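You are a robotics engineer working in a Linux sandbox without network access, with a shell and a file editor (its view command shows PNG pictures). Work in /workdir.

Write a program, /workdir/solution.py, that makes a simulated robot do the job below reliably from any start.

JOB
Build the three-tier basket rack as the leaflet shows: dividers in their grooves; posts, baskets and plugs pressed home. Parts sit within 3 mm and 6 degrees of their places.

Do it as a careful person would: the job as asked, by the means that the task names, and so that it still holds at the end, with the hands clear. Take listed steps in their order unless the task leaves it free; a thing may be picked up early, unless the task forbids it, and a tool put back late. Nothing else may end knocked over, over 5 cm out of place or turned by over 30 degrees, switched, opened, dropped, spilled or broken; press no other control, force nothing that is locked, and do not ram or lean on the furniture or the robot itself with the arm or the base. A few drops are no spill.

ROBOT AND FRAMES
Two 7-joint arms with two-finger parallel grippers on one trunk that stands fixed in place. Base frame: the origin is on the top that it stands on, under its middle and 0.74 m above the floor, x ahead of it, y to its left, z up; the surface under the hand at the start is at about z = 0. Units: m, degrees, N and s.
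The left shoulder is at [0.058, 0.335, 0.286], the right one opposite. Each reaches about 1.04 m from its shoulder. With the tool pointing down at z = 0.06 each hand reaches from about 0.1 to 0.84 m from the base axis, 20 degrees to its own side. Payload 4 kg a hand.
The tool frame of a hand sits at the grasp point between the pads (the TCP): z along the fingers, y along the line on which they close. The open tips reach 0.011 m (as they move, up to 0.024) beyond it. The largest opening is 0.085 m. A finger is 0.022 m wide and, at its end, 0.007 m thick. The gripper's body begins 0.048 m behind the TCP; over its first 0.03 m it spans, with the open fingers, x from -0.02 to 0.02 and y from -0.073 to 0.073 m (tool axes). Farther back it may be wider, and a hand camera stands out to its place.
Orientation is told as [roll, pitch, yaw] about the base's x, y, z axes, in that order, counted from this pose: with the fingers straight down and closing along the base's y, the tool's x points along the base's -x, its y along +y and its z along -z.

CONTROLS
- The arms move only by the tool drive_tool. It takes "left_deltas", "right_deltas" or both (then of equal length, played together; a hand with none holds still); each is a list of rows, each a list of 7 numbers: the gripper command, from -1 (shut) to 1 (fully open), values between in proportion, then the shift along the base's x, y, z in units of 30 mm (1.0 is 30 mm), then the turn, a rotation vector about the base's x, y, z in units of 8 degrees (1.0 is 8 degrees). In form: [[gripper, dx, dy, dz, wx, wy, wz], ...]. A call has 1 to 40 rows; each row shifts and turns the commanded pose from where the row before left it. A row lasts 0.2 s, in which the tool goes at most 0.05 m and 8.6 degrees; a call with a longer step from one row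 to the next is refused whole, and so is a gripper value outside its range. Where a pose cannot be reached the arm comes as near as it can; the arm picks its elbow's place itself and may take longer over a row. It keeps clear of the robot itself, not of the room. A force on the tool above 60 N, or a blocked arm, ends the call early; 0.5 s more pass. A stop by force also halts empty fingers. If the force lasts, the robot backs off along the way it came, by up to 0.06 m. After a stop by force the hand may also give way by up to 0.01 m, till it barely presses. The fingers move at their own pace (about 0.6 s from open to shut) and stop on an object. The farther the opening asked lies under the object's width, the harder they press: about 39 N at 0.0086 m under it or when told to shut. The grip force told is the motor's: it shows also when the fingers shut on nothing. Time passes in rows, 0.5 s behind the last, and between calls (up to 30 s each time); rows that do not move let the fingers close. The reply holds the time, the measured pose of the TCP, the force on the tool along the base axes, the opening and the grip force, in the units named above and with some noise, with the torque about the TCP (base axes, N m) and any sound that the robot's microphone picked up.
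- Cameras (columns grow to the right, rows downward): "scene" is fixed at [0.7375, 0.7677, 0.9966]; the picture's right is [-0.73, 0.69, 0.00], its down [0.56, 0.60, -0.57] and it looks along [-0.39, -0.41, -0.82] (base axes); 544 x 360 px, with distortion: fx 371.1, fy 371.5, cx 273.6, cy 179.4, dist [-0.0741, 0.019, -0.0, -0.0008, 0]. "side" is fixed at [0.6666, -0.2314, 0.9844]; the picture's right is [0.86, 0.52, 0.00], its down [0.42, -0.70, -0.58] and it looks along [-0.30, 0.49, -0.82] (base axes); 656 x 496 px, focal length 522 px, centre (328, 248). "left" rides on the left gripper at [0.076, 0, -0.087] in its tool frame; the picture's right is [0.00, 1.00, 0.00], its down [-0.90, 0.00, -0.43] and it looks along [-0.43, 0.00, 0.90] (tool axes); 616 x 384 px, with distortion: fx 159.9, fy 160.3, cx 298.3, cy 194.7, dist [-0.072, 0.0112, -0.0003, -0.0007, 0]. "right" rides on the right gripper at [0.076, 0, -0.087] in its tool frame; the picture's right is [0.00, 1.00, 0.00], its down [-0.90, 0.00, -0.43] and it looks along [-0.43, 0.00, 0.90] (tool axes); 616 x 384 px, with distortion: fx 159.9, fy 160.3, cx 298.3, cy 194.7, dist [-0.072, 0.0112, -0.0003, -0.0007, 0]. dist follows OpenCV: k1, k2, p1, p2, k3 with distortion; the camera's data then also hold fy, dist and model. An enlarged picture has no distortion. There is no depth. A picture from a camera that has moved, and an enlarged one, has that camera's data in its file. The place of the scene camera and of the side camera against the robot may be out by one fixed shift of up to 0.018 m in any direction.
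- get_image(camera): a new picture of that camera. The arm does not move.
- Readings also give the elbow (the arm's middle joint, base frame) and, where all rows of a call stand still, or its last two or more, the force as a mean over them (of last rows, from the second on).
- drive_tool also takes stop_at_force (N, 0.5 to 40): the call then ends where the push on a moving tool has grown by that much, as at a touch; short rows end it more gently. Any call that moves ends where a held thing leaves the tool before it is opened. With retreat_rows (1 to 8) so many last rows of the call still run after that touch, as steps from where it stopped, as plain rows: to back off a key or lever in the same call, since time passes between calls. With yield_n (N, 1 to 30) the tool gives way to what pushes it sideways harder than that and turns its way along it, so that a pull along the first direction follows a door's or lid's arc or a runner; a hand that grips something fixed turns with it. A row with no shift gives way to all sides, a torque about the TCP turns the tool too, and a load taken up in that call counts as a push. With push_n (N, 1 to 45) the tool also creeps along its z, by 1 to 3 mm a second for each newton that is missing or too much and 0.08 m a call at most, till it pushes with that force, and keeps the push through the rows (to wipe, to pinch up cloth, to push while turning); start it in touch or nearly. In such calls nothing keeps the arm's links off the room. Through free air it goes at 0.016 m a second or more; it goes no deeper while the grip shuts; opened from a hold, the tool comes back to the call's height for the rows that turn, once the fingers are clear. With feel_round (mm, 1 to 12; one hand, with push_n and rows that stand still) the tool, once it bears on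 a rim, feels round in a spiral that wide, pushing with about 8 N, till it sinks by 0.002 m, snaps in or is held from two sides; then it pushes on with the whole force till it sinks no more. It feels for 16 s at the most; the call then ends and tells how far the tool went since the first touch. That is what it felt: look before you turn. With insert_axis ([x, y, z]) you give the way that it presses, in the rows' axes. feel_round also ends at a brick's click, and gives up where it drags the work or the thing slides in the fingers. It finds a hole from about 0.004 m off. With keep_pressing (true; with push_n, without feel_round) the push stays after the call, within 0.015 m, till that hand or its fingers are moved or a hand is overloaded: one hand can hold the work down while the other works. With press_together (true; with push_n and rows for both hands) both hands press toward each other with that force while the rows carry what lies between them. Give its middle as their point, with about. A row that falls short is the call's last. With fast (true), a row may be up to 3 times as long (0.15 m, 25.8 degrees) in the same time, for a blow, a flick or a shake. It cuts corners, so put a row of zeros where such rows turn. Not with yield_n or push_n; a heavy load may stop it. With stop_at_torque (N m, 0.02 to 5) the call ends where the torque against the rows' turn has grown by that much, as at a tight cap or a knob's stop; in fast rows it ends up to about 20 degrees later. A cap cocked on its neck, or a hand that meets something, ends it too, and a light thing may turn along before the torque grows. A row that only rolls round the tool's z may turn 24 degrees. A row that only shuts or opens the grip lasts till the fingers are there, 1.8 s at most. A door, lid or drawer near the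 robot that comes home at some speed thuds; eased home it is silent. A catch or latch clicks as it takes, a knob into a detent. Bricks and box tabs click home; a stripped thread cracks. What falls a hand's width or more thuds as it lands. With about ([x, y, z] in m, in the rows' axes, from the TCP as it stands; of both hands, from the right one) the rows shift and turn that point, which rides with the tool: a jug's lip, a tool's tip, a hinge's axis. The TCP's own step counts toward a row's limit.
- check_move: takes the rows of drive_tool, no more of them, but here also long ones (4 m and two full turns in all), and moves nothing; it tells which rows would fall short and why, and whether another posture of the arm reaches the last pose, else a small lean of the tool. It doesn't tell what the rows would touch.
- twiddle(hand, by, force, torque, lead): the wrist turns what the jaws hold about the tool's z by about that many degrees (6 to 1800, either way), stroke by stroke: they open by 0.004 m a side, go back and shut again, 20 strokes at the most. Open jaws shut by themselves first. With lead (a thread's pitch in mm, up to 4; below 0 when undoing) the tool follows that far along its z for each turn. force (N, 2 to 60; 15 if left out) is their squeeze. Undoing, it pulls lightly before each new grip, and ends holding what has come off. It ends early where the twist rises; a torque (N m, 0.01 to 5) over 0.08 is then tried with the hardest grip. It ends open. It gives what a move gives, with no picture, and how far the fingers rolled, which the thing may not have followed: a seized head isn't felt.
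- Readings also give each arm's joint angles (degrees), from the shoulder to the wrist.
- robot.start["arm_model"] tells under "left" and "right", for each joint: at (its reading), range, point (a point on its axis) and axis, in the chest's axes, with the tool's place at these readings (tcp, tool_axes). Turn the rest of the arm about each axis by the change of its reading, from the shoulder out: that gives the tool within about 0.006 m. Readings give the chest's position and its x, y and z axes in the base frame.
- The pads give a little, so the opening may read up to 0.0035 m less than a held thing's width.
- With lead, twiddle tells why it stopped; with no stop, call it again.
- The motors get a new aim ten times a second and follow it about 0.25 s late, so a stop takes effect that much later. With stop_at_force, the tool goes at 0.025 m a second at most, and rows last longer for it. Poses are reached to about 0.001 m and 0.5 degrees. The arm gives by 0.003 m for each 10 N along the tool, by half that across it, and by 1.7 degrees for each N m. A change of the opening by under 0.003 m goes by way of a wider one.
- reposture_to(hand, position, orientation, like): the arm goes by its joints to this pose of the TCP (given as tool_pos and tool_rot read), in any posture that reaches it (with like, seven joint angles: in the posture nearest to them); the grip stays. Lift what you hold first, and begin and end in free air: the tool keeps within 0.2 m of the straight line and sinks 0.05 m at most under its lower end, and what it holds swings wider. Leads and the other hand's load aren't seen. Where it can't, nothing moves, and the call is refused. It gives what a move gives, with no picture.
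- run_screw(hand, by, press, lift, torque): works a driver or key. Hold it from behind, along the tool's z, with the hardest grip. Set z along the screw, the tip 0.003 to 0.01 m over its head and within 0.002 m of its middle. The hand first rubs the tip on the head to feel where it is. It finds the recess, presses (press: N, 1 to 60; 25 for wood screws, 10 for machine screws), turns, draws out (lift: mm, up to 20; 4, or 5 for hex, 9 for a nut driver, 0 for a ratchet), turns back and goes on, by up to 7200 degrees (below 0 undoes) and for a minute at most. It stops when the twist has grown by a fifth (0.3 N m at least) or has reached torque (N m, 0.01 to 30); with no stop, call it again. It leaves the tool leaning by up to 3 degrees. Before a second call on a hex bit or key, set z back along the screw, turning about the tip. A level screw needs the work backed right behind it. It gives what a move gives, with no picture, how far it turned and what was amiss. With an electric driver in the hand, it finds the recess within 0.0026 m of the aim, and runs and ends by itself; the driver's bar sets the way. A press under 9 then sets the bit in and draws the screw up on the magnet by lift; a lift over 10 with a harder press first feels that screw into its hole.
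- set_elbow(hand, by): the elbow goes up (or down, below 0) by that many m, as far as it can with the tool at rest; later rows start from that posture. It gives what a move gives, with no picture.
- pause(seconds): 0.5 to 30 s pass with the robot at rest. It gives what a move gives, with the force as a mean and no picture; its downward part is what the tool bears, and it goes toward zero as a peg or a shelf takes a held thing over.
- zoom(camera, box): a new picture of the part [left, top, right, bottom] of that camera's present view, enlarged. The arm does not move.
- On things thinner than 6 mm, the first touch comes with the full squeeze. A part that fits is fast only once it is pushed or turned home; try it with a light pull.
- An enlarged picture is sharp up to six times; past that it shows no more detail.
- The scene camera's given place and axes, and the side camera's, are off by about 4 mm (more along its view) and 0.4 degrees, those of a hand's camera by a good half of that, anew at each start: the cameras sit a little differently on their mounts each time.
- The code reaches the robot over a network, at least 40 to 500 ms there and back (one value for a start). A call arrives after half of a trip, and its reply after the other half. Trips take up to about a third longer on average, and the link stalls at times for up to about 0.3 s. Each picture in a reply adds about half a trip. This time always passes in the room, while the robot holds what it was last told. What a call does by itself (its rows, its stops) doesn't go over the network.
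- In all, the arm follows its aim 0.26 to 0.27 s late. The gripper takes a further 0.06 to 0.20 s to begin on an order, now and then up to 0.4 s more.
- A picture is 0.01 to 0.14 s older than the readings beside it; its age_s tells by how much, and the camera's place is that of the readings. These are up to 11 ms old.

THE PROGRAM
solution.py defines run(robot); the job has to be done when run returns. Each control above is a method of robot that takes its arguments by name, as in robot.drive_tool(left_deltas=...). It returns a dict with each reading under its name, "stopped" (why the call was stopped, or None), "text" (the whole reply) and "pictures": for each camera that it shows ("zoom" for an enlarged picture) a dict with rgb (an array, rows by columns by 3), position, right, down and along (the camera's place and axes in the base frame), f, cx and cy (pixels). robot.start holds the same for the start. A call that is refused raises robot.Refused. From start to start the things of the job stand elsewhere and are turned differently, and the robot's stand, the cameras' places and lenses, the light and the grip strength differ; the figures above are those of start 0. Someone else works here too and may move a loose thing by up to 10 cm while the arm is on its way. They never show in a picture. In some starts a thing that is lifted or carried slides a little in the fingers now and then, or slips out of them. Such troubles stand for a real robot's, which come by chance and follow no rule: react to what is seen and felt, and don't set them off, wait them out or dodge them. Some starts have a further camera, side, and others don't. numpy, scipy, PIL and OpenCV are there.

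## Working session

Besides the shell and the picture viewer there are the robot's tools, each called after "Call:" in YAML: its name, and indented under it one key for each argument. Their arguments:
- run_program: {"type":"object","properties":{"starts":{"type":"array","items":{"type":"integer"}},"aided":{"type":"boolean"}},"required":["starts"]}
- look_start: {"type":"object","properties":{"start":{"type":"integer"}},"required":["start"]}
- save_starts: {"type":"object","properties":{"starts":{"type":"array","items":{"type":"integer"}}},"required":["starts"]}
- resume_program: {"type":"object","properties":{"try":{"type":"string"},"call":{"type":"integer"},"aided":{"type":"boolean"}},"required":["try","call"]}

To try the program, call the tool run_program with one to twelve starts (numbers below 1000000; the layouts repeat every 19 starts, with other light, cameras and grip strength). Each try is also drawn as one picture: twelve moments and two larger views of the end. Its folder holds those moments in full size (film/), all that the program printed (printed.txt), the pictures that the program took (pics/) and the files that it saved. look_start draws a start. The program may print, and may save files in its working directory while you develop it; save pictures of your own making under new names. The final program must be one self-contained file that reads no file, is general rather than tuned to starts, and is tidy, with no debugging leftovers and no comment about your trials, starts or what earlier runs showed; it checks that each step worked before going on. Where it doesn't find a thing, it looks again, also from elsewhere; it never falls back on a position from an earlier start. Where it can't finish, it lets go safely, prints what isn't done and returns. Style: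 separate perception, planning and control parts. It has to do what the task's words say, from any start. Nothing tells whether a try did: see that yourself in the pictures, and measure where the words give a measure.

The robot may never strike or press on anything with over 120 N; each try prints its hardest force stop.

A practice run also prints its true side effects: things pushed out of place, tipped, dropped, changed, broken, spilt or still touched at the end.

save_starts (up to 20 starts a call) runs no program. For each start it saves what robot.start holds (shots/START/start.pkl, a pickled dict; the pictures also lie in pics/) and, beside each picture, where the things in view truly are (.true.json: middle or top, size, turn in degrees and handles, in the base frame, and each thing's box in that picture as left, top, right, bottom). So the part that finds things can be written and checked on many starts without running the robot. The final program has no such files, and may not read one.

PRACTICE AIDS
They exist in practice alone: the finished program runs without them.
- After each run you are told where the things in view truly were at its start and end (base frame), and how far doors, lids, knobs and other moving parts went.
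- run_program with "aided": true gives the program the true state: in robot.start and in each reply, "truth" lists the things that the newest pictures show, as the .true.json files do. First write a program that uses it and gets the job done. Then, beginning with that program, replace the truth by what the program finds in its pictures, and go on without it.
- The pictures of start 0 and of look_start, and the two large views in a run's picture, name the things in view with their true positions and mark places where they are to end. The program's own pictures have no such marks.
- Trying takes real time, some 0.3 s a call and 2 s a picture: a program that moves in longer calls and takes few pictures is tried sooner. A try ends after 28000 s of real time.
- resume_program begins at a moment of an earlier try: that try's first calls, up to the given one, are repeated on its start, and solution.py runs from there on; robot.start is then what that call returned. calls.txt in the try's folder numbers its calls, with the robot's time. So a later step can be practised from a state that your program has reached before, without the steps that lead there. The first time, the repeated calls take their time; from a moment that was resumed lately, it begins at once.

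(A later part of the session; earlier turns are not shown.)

```bash
cd /workdir && cat src/20_perception.py
```

```text
# ======================================================================================
# Perception: parts' poses from pictures
# ======================================================================================

class View:
    """An undistorted picture. mount is the correction of its camera's pose, shared by all its pictures."""

    def __init__(self, picture, mount):
        self.rgb = np.asarray(picture["rgb"], np.uint8)
        axes = Rotation.from_matrix(np.column_stack([picture["right"], picture["down"], picture["along"]]))
        self.told = pose_of(picture["position"], axes.as_matrix())
        self.mount = mount
        self.focal = np.array([picture["f"], picture.get("fy", picture["f"])], float)
        self.centre = np.array([picture["cx"], picture["cy"]], float)
        self.size = np.array(self.rgb.shape[1::-1])
        self.edges, self.screens, self._poses = {}, [], {}

    @property
    def pose(self):
        key = self.mount.tobytes()
        if key not in self._poses:
            self._poses[key] = nudged(self.told, self.mount)
        return self._poses[key]

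    def hide(self, points):
        """Notes that a convex thing with these corners stands in front of what is looked at."""
        pixels = self.project(points)
        self.screens.append(pixels[_hull(pixels)])

    def project(self, points, pose=None):
        pose = self.pose if pose is None else pose
        local = (np.asarray(points, float) - pose[:3, 3]) @ pose[:3, :3]
        return local[..., :2] / np.maximum(local[..., 2:], 1e-3) * self.focal + self.centre

    def sees(self, points, border=2):
        pixels, ahead = self.project(points), (points - self.pose[:3, 3]) @ self.pose[:3, 2] > 0.01
        return ((pixels > border) & (pixels < self.size - 1 - border)).all(-1) & ahead

    def shows(self, points):
        """Which points lie in the picture and behind none of its screens."""
        shown, pixels = self.sees(points, 3), self.project(points)
        for screen in self.screens:
            shown &= ~_inside(pixels, screen, 3.0)
        return shown

    def on_plane(self, pixels, height):
        """Where the pixels' rays meet the level plane."""
        pose, pixels = self.pose, np.asarray(pixels, float)
        rays = np.concatenate([(pixels - self.centre) / self.focal, np.ones_like(pixels[..., :1])], -1) @ pose[:3, :3].T
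        return pose[:3, 3] + rays * (height - pose[2, 3]) / np.minimum(rays[..., 2:], -0.05)

    def flatten(self, image, plane, half, grain):
        """The image as it lies on the x-y plane of a pose; outside the picture it is nan."""
        xs, ys = (np.arange(-round(h / grain), round(h / grain) + 1) * grain for h in half)
        points = np.stack(np.broadcast_arrays(xs[None], ys[:, None], 0.0), -1)
        return sample(image, self.project(transform(plane, points)), np.nan), points


def sample(image, pixels, outside=0.0):
    grid = np.ascontiguousarray(pixels, np.float32).reshape(-1, pixels.shape[-2], 2)
    pieces = [cv2.remap(image, grid[i:i + 30000], None, cv2.INTER_LINEAR, borderMode=cv2.BORDER_CONSTANT,
                        borderValue=(outside,) * 4) for i in range(0, len(grid), 30000)]
    return np.concatenate(pieces).reshape(pixels.shape[:-1] + image.shape[2:])


def _hull(pixels):
    return cv2.convexHull(np.float32(pixels), returnPoints=False)[:, 0]


def _inside(pixels, corners, margin):
    """Which pixels lie in the convex polygon, grown by the margin."""
    sides = unit(np.roll(corners, -1, 0) - corners)
    reach = pixels[:, None] - corners
    return (sides[:, 0] * reach[..., 1] - sides[:, 1] * reach[..., 0] > -margin).all(1)


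def colourfulness(view, colour):
    """How strongly each pixel shows a basket's colour, whatever its brightness."""
    rgb = cv2.GaussianBlur(view.rgb.astype(np.float32), (0, 0), 0.5)
    weights = {"blue": (-1, 0, 1), "pink": (0.8, -2, 1.2), "yellow": (-0.6, 1.6, -1)}[colour]
    return rgb @ np.float32(weights) / (rgb.sum(2) + 40)


def disc(radius):
    return cv2.getStructuringElement(cv2.MORPH_ELLIPSE, (2 * int(radius) + 1,) * 2)


# --- Baskets: found by colour and outline, measured by the holes in their floors ---

FLOOR_LEVEL = -0.045
HOLE_PITCH = np.array([0.01332, 0.01309])
HOLE_CELLS = np.array([cell for cell in lattice(range(15), range(8)) if tuple(cell) not in ((7, 3), (7, 4))])
HOLES = np.column_stack([(HOLE_CELLS - (7, 3.5)) * HOLE_PITCH, np.full(len(HOLE_CELLS), FLOOR_LEVEL)])
_CORNER = 0.012 * np.array([(np.cos(a), np.sin(a), 0) for a in np.arange(12) * np.pi / 6])
BASKET_HULL = np.vstack([(SOCKETS[:, None] + _CORNER + (0, 0, z)).reshape(-1, 3) for z in (0, -0.022)]
                        + [lattice((-0.106, 0.106), (-0.060, 0.060), (-BASKET_HEIGHT,))])


def basket_outlines(view, colour, top):
    """Level poses of baskets whose outlines fit patches of the colour, the best first."""
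    score = colourfulness(view, colour)
    contours = []
    for share, neck in ((0.42, 1), (0.65, 2)):
        mask = (score > max(0.07, share * np.percentile(score, 99))).astype(np.uint8)
        mask = cv2.morphologyEx(cv2.morphologyEx(mask, cv2.MORPH_CLOSE, disc(1)), cv2.MORPH_OPEN, disc(neck))
        contours += cv2.findContours(mask, cv2.RETR_EXTERNAL, cv2.CHAIN_APPROX_SIMPLE)[0]
    ways = np.array([(np.cos(a), np.sin(a)) for a in np.arange(48) * np.pi / 24]).T
    found = []
    for contour in contours:
        if cv2.contourArea(contour) < 1500:
            continue
        pixels = contour[:, 0].astype(float)
        middle, sides, angle = cv2.minAreaRect(np.float32(view.on_plane(pixels, top)[:, :2] * 1000))
        if not (170 < max(sides) < 340 and 110 < min(sides) < 240):
            continue
        extents = pixels @ ways
        inside = ((pixels > 1) & (pixels < view.size - 2)).all(1)[extents.argmax(0)]

        def misfit(x):
            hull = view.project(transform(level_pose((x[0], x[1], top), x[2]), BASKET_HULL))
            return ((hull @ ways).max(0) - extents.max(0)) * inside

        guess = [middle[0] / 1000, middle[1] / 1000, angle + (0 if sides[0] > sides[1] else 90)]
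        fit = least_squares(misfit, guess, loss="cauchy", f_scale=2.0, x_scale=(0.001, 0.001, 0.5))
        found.append((np.abs(fit.fun).mean(), level_pose((fit.x[0], fit.x[1], top), fit.x[2])))
    return [pose for _, pose in sorted(found, key=lambda entry: entry[0])]


def hole_spots(view, colour, pose):
    """The middles of what look like floor holes, in the frame of a basket at about this pose."""
    grain = 0.0006
    flat, points = view.flatten(colourfulness(view, colour), pose @ pose_of((0, 0, FLOOR_LEVEL)), (0.135, 0.085), grain)
    flat = np.nan_to_num(flat, nan=-1.0)
    window = np.ones((25, 25), np.uint8)
    solid = cv2.morphologyEx(cv2.GaussianBlur(flat, (0, 0), 1.0), cv2.MORPH_CLOSE, window)
    open_ = np.maximum(cv2.morphologyEx(cv2.GaussianBlur(flat, (0, 0), 2.0), cv2.MORPH_OPEN, window), 0)
    mask = (solid > 0.04) & (solid - flat > np.maximum(0.5 * (solid - open_), 0.025))
    mask = cv2.morphologyEx(mask.astype(np.uint8), cv2.MORPH_OPEN, disc(2))
    _, _, stats, middles = cv2.connectedComponentsWithStats(mask, connectivity=4)
    sides, areas = stats[:, 2:4] * grain, stats[:, 4] * grain ** 2
    good = (sides.min(1) > 0.0048) & (sides.max(1) < 0.0122) & (areas > 0.62 * sides.prod(1))
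    if good.any():
        good &= areas > 0.68 * np.median(areas[good])
    return np.column_stack([points[0, 0, :2] + middles[good] * grain, np.full(good.sum(), FLOOR_LEVEL)])


def _largest_lattice(spots):
    """The largest group of spots that are each other's neighbours in the floor's grid, with their cells."""
    steps = (spots[None, :, :2] - spots[:, None, :2]) / HOLE_PITCH
    cells = np.round(steps)
    linked = (np.abs(cells).sum(2) == 1) & (np.linalg.norm(steps - cells, axis=2) < 0.25)
    best, left = {}, set(range(len(spots)))
    while left:
        queue = [left.pop()]
        group = {queue[0]: np.zeros(2)}
        for i in queue:
            for j in left.intersection(np.flatnonzero(linked[i]).tolist()):
                group[j] = group[i] + cells[i, j]
                left.remove(j)
                queue.append(j)
        best = max(best, group, key=len)
    return np.array(list(best)), np.array(list(best.values()))


@dataclass
class Sighting:
    """Floor holes of a basket, matched to pixels of a view."""
    view: View
    holes: np.ndarray
    pixels: np.ndarray
    pose: np.ndarray


FREE = (0.02, 0.02, 0.02, 0.15, 0.15, 0.15)
STANDING = (0.02, 0.02, 0.00002, 0.0002, 0.0002, 0.15)


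def _softened(misses, scale):
    return misses / (1 + (misses / scale) ** 2) ** 0.25


def _fit_holes(view, pose, holes, pixels, doubt):
    def misfit(step):
        return np.r_[_softened((view.project(transform(nudged(pose, step), holes)) - pixels).ravel(), 0.5), 0.3 * step / doubt]

    return nudged(pose, least_squares(misfit, np.zeros(6), x_scale=0.001, max_nfev=25).x)


def _matched(view, pose, pixels, within):
    """The floor holes that have a spot within so many m, and those spots' pixels."""
    local = inverse(pose)
    eye, camera = transform(local, view.pose[:3, 3]), local @ view.pose
    rays = np.column_stack([(pixels - view.centre) / view.focal, np.ones(len(pixels))]) @ camera[:3, :3].T
    spots = eye + rays * (FLOOR_LEVEL - eye[2]) / rays[:, 2:]
    gaps = np.linalg.norm(HOLES[:, None] - spots[None], axis=2)
    near = gaps.min(1) < within
    return HOLES[near], pixels[gaps.argmin(1)[near]]


def sight_basket(view, colour, guess, doubt=STANDING, fewest=16):
    """A basket's exact pose near a guess, or None."""
    spots = hole_spots(view, colour, guess)
    if len(spots) < fewest:
        return None
    pixels = view.project(transform(guess, spots))
    members, cells = _largest_lattice(spots)
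    if len(members) < 8:
        return None
    cells += np.round(np.median(spots[members, :2] / HOLE_PITCH + (7, 3.5) - cells, axis=0))
    holes = np.column_stack([(cells - (7, 3.5)) * HOLE_PITCH, spots[members, 2]])
    pose = _fit_holes(view, guess, holes, pixels[members], doubt)
    options = [pose @ pose_of((*(shift * HOLE_PITCH), 0)) for shift in lattice(range(-2, 3), range(-1, 2))]
    pose = max(options, key=lambda option: len(_matched(view, option, pixels, 0.003)[0]) - gap_between(option, guess) / 0.009)
    for within in (0.003, 0.0012):
        holes, matches = _matched(view, pose, pixels, within)
        if len(holes) < fewest:
            return None
        pose = _fit_holes(view, pose, holes, matches, doubt)
        if within == 0.003:
            pixels = view.project(transform(pose, hole_spots(view, colour, pose)))
            if len(pixels) < fewest:
                return None
    return Sighting(view, holes, matches, pose) if np.ptp(holes[:, :2], axis=0).min() > 0.025 else None


def rim_agrees(view, colour, pose):
    """Whether the basket's colour ends at its rim on all sides that are seen, a long and a short one at least.
    The holes alone could be matched one row off."""
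    score = colourfulness(view, colour)
    hull = view.project(transform(pose, BASKET_HULL))
    hull, verdicts = hull[_hull(hull)], ([], [])
    for axis, side in itertools.product((0, 1), (-1, 1)):
        rim = np.zeros((13, 3))
        rim[:, axis], rim[:, 1 - axis] = side * RIM[axis], np.linspace(-0.95, 0.95, 13) * RIM[1 - axis]
        inner, outer = transform(pose, rim), transform(pose, rim + 0.012 * side * np.eye(3)[axis])
        shown = view.shows(inner) & view.shows(outer) & ~_inside(view.project(outer), hull, 1.0)
        if shown.sum() >= 4:
            on, off = (sample(score, view.project(points[shown])[None])[0] for points in (inner, outer))
            verdicts[axis].append(np.mean((on > 0.06) & (off < 0.6 * on)) > 0.45)
    return all(of_axis and all(of_axis) for of_axis in verdicts)


def calibrate(sightings, mounts, top):
    """Corrects the cameras' mounts in place from sightings of one basket that stood still; gives its pose."""
    pose = level_pose((*sightings[0].pose[:2, 3], top), yaw_of(sightings[0].pose))
    which = [[sighting.view.mount is mount for mount in mounts].index(True) for sighting in sightings]
    mount_doubt = np.tile([0.002, 0.002, 0.004] + [0.004] * 3, len(mounts))
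    view_doubt = np.tile([0.00025] * 3 + [0.0005] * 3, len(sightings))

    def misfit(x):
        basket = nudged(pose, x[:6])
        shared, own = x[6:6 + len(mount_doubt)], x[6 + len(mount_doubt):]
        errors = [0.3 * shared / mount_doubt, 0.3 * own / view_doubt, 0.3 * x[2:5] / 0.0003]
        for sighting, i, extra in zip(sightings, which, own.reshape(-1, 6)):
            camera = nudged(sighting.view.told, shared[6 * i:6 * i + 6] + extra)
            misses = (sighting.view.project(transform(basket, sighting.holes), camera) - sighting.pixels).ravel()
            errors.append(0.5 * _softened(misses, 0.7))
        return np.concatenate(errors)

    x = least_squares(misfit, np.zeros(6 + len(mount_doubt) + len(view_doubt)), x_scale=0.001, max_nfev=12).x
    for i, mount in enumerate(mounts):
        mount[:] = x[6 + 6 * i:12 + 6 * i]
    return nudged(pose, x[:6])
```

```bash
cd /workdir && cat src/25_edges.py
```

```text
# --- Posts, plugs and dividers: found and measured by their outlines ---

def _lathe(*profile):
    angles = np.arange(36) * np.pi / 18
    return np.array([(r * np.cos(a), r * np.sin(a), z) for r, z in profile for a in angles])


def _plate(*corners):
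    return np.array([(i * x, j * 0.0012, z) for x, z in corners for i in (-1, 1) for j in (-1, 1)])


def _slot(x):
    half = ((-0.0028, 0.0086), (-0.0014, 0.0103), (0.0014, 0.0103), (0.0028, 0.0086))
    return np.array([(x + i * dx, 0, -0.031 + i * dz) for i in (1, -1) for dx, dz in half])


# Each part as convex pieces, and the marks on it: closed lines, with the sides from which they are seen.
PIECES = {
    "post": [_lathe((0.00745, 0), (0.00845, -0.002), (0.00845, -0.0933)),
             _lathe((0.00665, -0.0933), (0.00665, -0.103), (0.0054, -0.105))],
    "plug": [_lathe((0.0087, 0), (0.0101, -0.0028), (0.0101, -0.0117)),
             _lathe((0.0066, -0.0117), (0.0066, -0.0203), (0.0051, -0.023))],
    "divider": [_plate((0.0613, -0.013), (0.0572, -0.0455), (0.0545, -0.049)), _plate((0.014, 0), (0.0195, -0.013))],
}
MARKS = {
    "post": [(_lathe((0.00645, 0)), [(0, 0, 1)])],
    "plug": [],
    "divider": [(_slot(x), [(0, 1, 0), (0, -1, 0)]) for x in (np.arange(8) - 3.5) * 0.0126],
}


def outline(view, kind, pose, count, whole=False):
    """About so many points (base frame) on the edges that a part shows, each with a second one farther along its edge.
    Unless the whole is asked for, points outside the picture or behind its screens are left out."""
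    loops = []
    for piece in PIECES[kind]:
        points = transform(pose, piece)
        loops.append(points[_hull(view.project(points))])
    eye = transform(inverse(pose), view.pose[:3, 3])
    marks = [transform(pose, line) for line, faces in MARKS[kind] if (np.array(faces) @ unit(eye - line[0])).max() > 0.35]
    corners = [view.project(loop) for loop in loops + marks]
    lengths = [np.linalg.norm(np.roll(loop, -1, 0) - loop, axis=1) + 1e-9 for loop in corners]
    spacing = sum(map(np.sum, lengths)) / count
    pairs = []
    for i, (loop, length) in enumerate(zip(loops + marks, lengths)):
        ends = np.cumsum(length)
        along = np.arange(spacing / 2, ends[-1], spacing)
        k = np.searchsorted(ends, along)
        sides = (np.roll(loop, -1, 0) - loop)[k]
        spots = loop[k] + (1 - (ends[k] - along) / length[k])[:, None] * sides
        pixels = view.project(spots)
        shown = whole | view.shows(spots)
        for j in range(len(loops) if i < len(loops) else 0):
            shown &= (j == i) | ~_inside(pixels, corners[j], 1.0)
        pairs.append(np.stack([spots, spots + 0.001 * unit(sides)], 1)[shown])
    return np.concatenate(pairs)


def in_picture(view, pairs):
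    """The pixels of an outline's points, and the normals of its edges there."""
    pixels = view.project(pairs)
    return pixels[..., 0, :], unit((pixels[..., 1, :] - pixels[..., 0, :])[..., ::-1] * (1, -1))


def edge_image(view, blur):
    """For each pixel: twice the direction of its edge as a vector no longer than 1, and the edge's strength."""
    if blur not in view.edges:
        rgb = cv2.GaussianBlur(view.rgb.astype(np.float32), (0, 0), blur)
        total = rgb.sum(2, keepdims=True) + 45
        tones = np.concatenate([np.log(total), rgb @ np.float32([[4, -2], [0, 4], [-4, -2]]) / total], 2)
        gx, gy = (cv2.Sobel(tones, -1, *order, scale=blur / 8) for order in ((1, 0), (0, 1)))
        xx, yy, xy = (gx * gx).sum(2), (gy * gy).sum(2), (gx * gy).sum(2)
        floor = 0.012 ** 2 + 4 * np.median(xx + yy)
        view.edges[blur] = np.dstack([(xx - yy) / (xx + yy + floor), 2 * xy / (xx + yy + floor), np.sqrt(xx + yy)]).astype(np.float32)
    return view.edges[blur]


def _doubled(normals):
    return np.stack([normals[..., 0] ** 2 - normals[..., 1] ** 2, 2 * normals[..., 0] * normals[..., 1]], -1)


def _agreement(view, blur, pixels, normals):
    """How well edges with these normals lie at each set of pixels: 1 at best, 0 by chance."""
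    return (sample(edge_image(view, blur), pixels)[..., :2] * _doubled(normals)).sum(-1).mean(-1)


def _blur_for(view, place, length):
    """The blur (px) that evens out so many m at a place."""
    pixels = length * view.focal[0] / np.linalg.norm(place - view.pose[:3, 3])
    return float(2.0 ** np.clip(np.round(np.log2(pixels)), 0, 3))


def _nearest_edges(view, pixels, normals, reach):
    """For each pixel, how far along its normal the best edge lies, and how clear that edge is (0 to 1)."""
    steps = np.arange(-reach - 0.5, reach + 0.6, 0.5)
    found = sample(edge_image(view, 1.0), pixels[:, None] + steps[:, None] * normals[:, None])
    clear, strength = (found[..., :2] * _doubled(normals)[:, None]).sum(-1)[:, 1:-1], found[..., 2]
    before, here, after = strength[:, :-2], strength[:, 1:-1], strength[:, 2:]
    merit = np.maximum(clear, 0) * here ** 0.3 * ((here >= before) & (here > after)) / (1 + (steps[1:-1] / reach) ** 2)
    at = np.arange(len(pixels)), merit.argmax(1)
    bend = np.maximum(2 * here[at] - before[at] - after[at], 1e-9)
    return steps[1:-1][at[1]] + np.clip(0.25 * (after[at] - before[at]) / bend, -0.5, 0.5), np.where(merit[at] > 0, clear[at], 0)


@dataclass
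class Fit:
    """A pose that fits a part's outline; support is the share of the outline that was seen there."""
    pose: np.ndarray
    support: float
    merit: float


class Matcher:
    """Fits a part to views. The part may be off its guess by the doubt: shifts and turns (rad) in a frame."""

    def __init__(self, views, kind, guess, doubt, frame=None):
        self.views, self.kind, self.doubt = views, kind, np.array(doubt, float)
        self.frame = pose_of(middle_of(kind, guess)) if frame is None else frame
        self.local = inverse(self.frame) @ guess

    def _pose(self, x):
        return nudged(self.frame, x * self.doubt) @ self.local

    def _outlines(self, x, count):
        """The views that show the part at x, each with its outline there."""
        outlines = [(view, outline(view, self.kind, self._pose(x), count)) for view in self.views]
        return [(view, pairs) for view, pairs in outlines if len(pairs) > count / 4]

    def _edges(self, x, reach):
        """For the outlines at x: the gaps (px) to the pictures' edges, how clear those are, and how x changes the gaps."""
        nearby = [self._pose(x + step) @ inverse(self._pose(x)) for step in 0.01 * np.eye(6)]
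        for view, pairs in self._outlines(x, 140):
            pixels, normals = in_picture(view, pairs)
            moves = np.stack([view.project(transform(other, pairs[:, 0])) - pixels for other in nearby], 2) / 0.01
            yield *_nearest_edges(view, pixels, normals, reach), np.einsum("pkd,pk->pd", moves, normals)

    def _starts(self, count, samples):
        """Places within the doubt where the blurred edges agree best, some way apart."""
        tries = np.random.default_rng(0).uniform(-2.2, 2.2, (samples, 6)) * np.linspace(0, 1, samples)[:, None] ** 0.25
        steps = tries * self.doubt
        turns = self.frame[:3, :3] @ Rotation.from_rotvec(steps[:, 3:]).as_matrix()
        scores, shifts = -0.01 * (tries ** 2 * (self.doubt > 0)).sum(1), []
        for view, pairs in self._outlines(np.zeros(6), 70):
            moved = transform(inverse(self.frame), pairs) @ turns.transpose(0, 2, 1)[:, None]
            pixels, normals = in_picture(view, moved + transform(self.frame, steps[:, :3])[:, None, None])
            blur = _blur_for(view, self.frame[:3, 3], 0.12 * self.doubt[:3].max())
            scores = scores + _agreement(view, blur, pixels, normals) / len(self.views)
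            shifts.append(((pixels - pixels[0]) * normals[0]).sum(2) / blur)
        starts = []
        while shifts and len(starts) < count and np.isfinite(scores.max()):
            best = scores.argmax()
            starts.append(tries[best])
            scores[np.hstack([shift - shift[best] for shift in shifts]).std(1) < 1.2] = -np.inf
        return starts

    def refine(self, x=np.zeros(6), reaches=(6, 4, 2.5, 2)):
        for reach in reaches:
            rows = list(self._edges(x, reach))
            if not rows:
                return Fit(self._pose(x), 0.0, 0.0)
            gaps, clear, slopes = (np.concatenate(column) for column in zip(*rows))
            step = np.zeros(6)
            for width in (reach / 1.5, reach / 2.5, reach / 3.5, reach / 3.5):
                weights = 0.3 * clear / (1 + ((gaps - slopes @ step) / width) ** 2) ** 2
                step = np.linalg.solve((slopes.T * weights) @ slopes + np.eye(6), slopes.T @ (weights * gaps) - x)
            x = x + step
        support = float(np.mean(clear * np.exp(-0.5 * ((gaps - slopes @ step) / 0.9) ** 2)))
        return Fit(self._pose(x), support, support - 0.01 * float(x @ x))

    def best(self, starts=4, samples=4000, reaches=(6, 4, 2.5, 2)):
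        return best_of(self.refine(x, reaches) for x in [np.zeros(6)] + self._starts(starts, samples))


def best_of(fits):
    return max(fits, key=lambda fit: fit.merit)


# Points that show a part's own colour.
SKINS = {
    "post": lattice((0,), (0,), np.linspace(-0.085, -0.012, 9)),
    "plug": lattice((-0.004, 0, 0.004), (-0.004, 0, 0.004), (-0.004,)),
    "divider": np.vstack([lattice(np.linspace(-0.05, 0.05, 9), (0,), (-0.016,)), lattice((-0.008, 0, 0.008), (0,), (-0.005,))]),
}


def paleness(view):
    """1 where a pixel is white or grey, 0 where it is coloured or black."""
    rgb = cv2.GaussianBlur(view.rgb.astype(np.float32), (0, 0), 0.7)
    total = rgb.sum(2) + 20
    tint = np.hypot((rgb[..., 0] - rgb[..., 2]) / total - 0.02, 1.3 * (rgb @ np.float32([-1, 2, -1])) / total)
    return (np.clip((0.21 - tint) / 0.07, 0, 1) * np.clip((total - 70) / 50, 0, 1)).astype(np.float32)


def _edge_on(view, kind, pose):
    return kind == "divider" and abs(unit(view.pose[:3, 3] - pose[:3, 3]) @ pose[:3, 1]) < 0.2


def _wood_round(view, kind, pose):
    """The share of a part's outline that has something warmer in colour than the part beside it."""
    def warmth(pixels):
        rgb = sample(view.rgb, pixels[None])[0].astype(float)
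        return (rgb[:, 0] - rgb[:, 2]) / (rgb.sum(1) + 20)

    pixels, normals = in_picture(view, outline(view, kind, pose, 200))
    own = np.median(warmth(view.project(transform(pose, SKINS[kind]))))
    return np.mean(np.maximum(warmth(pixels + 3 * normals), warmth(pixels - 3 * normals)) > own + 0.05) if len(pixels) else 0.0


def _looks_right(view, kind, pose, pale):
    """Whether the picture has the part's colour at the pose. A divider that stands on the board also has wood round it,
    and a plug's top is no darker than what is round it."""
    on_board = lean_of(pose) < 35 and pose[2, 3] < BOARD + HEIGHT[kind] + 0.005
    if _edge_on(view, kind, pose) or (kind == "divider" and on_board and _wood_round(view, kind, pose) < 0.66):
        return False
    pixels = view.project(transform(pose, SKINS[kind]))[None]
    if kind == "plug" and lean_of(pose) < 35:
        light = view.rgb.sum(2, dtype=np.float32)
        around = view.project(transform(pose, _lathe((0.017, -0.006))))[None]
        if np.median(sample(light, pixels)) < 0.85 * np.median(sample(light, around)):
            return False
    return sample(pale, pixels).mean() > 0.45


def _peaks(view, kind, stances, area, pale):
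    """Poses at which the outline agrees with the picture better than nearby, the best first."""
    tile, grain = 0.072, 0.003
    low, high = np.array(area[:2]), np.array(area[2:])
    counts = np.ceil((high - low) / tile).astype(int)
    size = (high - low) / counts
    spots = [np.linspace(-side / 2, side / 2, 1 + int(np.ceil(side / grain))) for side in size]
    shifts, peaks = lattice(*spots, (0,)), []
    for cell, stance in itertools.product(lattice(*map(range, counts)), stances):
        pose = shifted(stance, (*(low + (cell + 0.5) * size), 0))
        if _edge_on(view, kind, pose) or not view.sees(pose[:3, 3] + shifts[::37]).any():
            continue
        likely = np.flatnonzero(sample(pale, view.project(transform(pose, SKINS[kind]) + shifts[:, None])).mean(1) > 0.35)
        if len(likely):
            pairs = outline(view, kind, pose, 60, whole=True)
            scores = np.zeros((len(spots[0]), len(spots[1])), np.float32)
            scores.flat[likely] = _agreement(view, _blur_for(view, pose[:3, 3], 0.0016),
                                             view.project(pairs[:, 0] + shifts[likely, None]), in_picture(view, pairs)[1])
            tops = np.flatnonzero((scores > 0.22) & (scores == cv2.dilate(scores, np.ones((5, 5), np.uint8))))
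            peaks += [(scores.flat[i], shifted(pose, shifts[i])) for i in tops]
    return [pose for _, pose in sorted(peaks, key=lambda peak: -peak[0])]


def doubt_for(kind, pose):
    """How far a loose part may be from where a search puts it: shifts and turns (rad) in the base's axes."""
    if lean_of(pose) > 35:
        return (0.004, 0.004, 0.007, 0.06, 0.06, 0.15 if kind == "plug" else 0.07)
    return (0.003, 0.003, 0.0007, 0, 0, 0.06 * (kind == "divider"))


def search(view, kind, stances, area, hidden_by=(), tries=36):
    """Fits of parts in one of the stances anywhere in an area (least x and y, greatest x and y), the best first.
    Places in line with the parts of hidden_by are left out."""
    pale = paleness(view)
    covers = [view.project(transform(part.pose, BASKET_HULL) if part.kind == "basket"
                           else corners_of(part.kind, part.pose, -0.001)) for part in hidden_by]
    covers = [cover[_hull(cover)] for cover in covers]
    tried, fits = [], []
    for pose in _peaks(view, kind, stances, area, pale):
        middle = middle_of(kind, pose)
        if (sum(np.linalg.norm(middle - other) < 0.022 for other in tried) >= (8 if lean_of(pose) > 35 else 3)
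                or any(_inside(view.project(middle[None]), cover, 0.0)[0] for cover in covers)):
            continue
        tried.append(middle)
        fit = Matcher([view], kind, pose, doubt_for(kind, pose)).refine(reaches=(3 * _blur_for(view, middle, 0.0012), 5, 3, 2))
        if view.shows(transform(fit.pose, SKINS[kind])).mean() > 0.6 and _looks_right(view, kind, fit.pose, pale):
            fits.append(fit)
        if len(tried) == tries:
            break
    return distinct(kind, fits)


def distinct(kind, fits):
    """The best fit at each place, the best first."""
    kept = []
    for fit in sorted(fits, key=lambda fit: -fit.merit):
        if all(np.linalg.norm(middle_of(kind, fit.pose) - middle_of(kind, other.pose)) > 0.022 for other in kept):
            kept.append(fit)
    return kept


def agreed_on(kind, fits):
    """The poses on which fits from several pictures agree, the surest first."""
    def weight(fit):
        return sum(other.support * np.exp(-0.5 * (gap_between(fit.pose, other.pose) / 0.007) ** 2)
                   for other in fits if other.support > 0.38)

    return [fit.pose for fit in distinct(kind, [replace(fit, merit=weight(fit)) for fit in fits]) if fit.merit > 0.82]


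def pin_down(views, kind, pose):
    """The best fit in all views of a part that the first shows at about this pose.
    From one view neither its distance nor its lean is known, and its ends look much alike."""
    middle, length = middle_of(kind, pose), pose[:3, 0 if kind == "divider" else 2]
    ray = unit(views[0].pose[:3, 3] - middle)
    across = unit(np.cross(ray, length))
    frame = pose_of(middle + 0.012 * ray, np.column_stack([np.cross(across, ray), across, ray]))
    doubt = (0.004, 0.003, 0.013, 0.3, 0.25, 0.03) if kind == "divider" else (0.006, 0.001, 0.013, 0, 0.4, 0.02)
    rough = Matcher(views, kind, shifted(pose, 0.012 * ray), doubt, frame).best(8, 12000, (12, 8, 5, 3, 2)).pose
    guesses = [rough, rough @ pose_of((0, 0, -0.062 if kind == "divider" else -HEIGHT[kind]), turned("x", 180))]
    if kind == "plug":
        guesses += [shifted(stance, middle_of(kind, rough) - middle_of(kind, stance)) for stance in standing(kind, 0) + lying(kind, 0)[::2]]
    swing = 0.15 if kind == "plug" else 0.06
    return best_of(Matcher(views, kind, guess, (0.003, 0.003, 0.003, swing, swing, swing)).best(3) for guess in guesses)


def looks_right_in(views, kind, pose):
    return np.mean([_looks_right(view, kind, pose, paleness(view)) for view in views]) >= 0.5


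def settled(kind, pose):
    """A fitted pose, made upright if it nearly is; a lying post's or plug's with its x pointing down."""
    if lean_of(pose) < {"plug": 12, "post": 3, "divider": 3}[kind]:
        return level_pose(pose[:3, 3], yaw_of(pose))
    if kind == "divider" or abs(pose[2, 2]) > 0.97:
        return pose
    side = unit(np.cross(UP, pose[:3, 2]))
    return pose_of(pose[:3, 3], np.column_stack([np.cross(side, pose[:3, 2]), side, pose[:3, 2]]))


def find_basket(views, colour, tops):
    """The pose of a basket that a picture shows as a whole, with its top at about one of the heights, or None."""
    sightings = [sight_basket(view, colour, guess, FREE, 30)
                 for view in views for top in tops for guess in basket_outlines(view, colour, top)]
    sightings = [sighting for sighting in sightings if sighting and rim_agrees(sighting.view, colour, sighting.pose)]
    return at_rest(max(sightings, key=lambda sighting: len(sighting.holes)).pose, tops) if sightings else None


def at_rest(pose, tops):
    """A basket's pose, made level at the nearest of the heights if it is close to that."""
    top = min(tops, key=lambda top: abs(top - pose[2, 3]))
    return level_pose((*pose[:2, 3], top), yaw_of(pose)) if lean_of(pose) < 2.5 and abs(top - pose[2, 3]) < 0.008 else pose


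def fit_on_points(pose, local, points):
    """The pose shifted and turned in the level so that its local points come nearest to the points."""
    def misfit(x):
        return (transform(nudged(pose, (x[0], x[1], 0, 0, 0, x[2])), local) - points)[:, :2].ravel() * 1000

    x = least_squares(misfit, np.zeros(3), x_scale=0.001).x
    return nudged(pose, (x[0], x[1], 0, 0, 0, x[2]))
```

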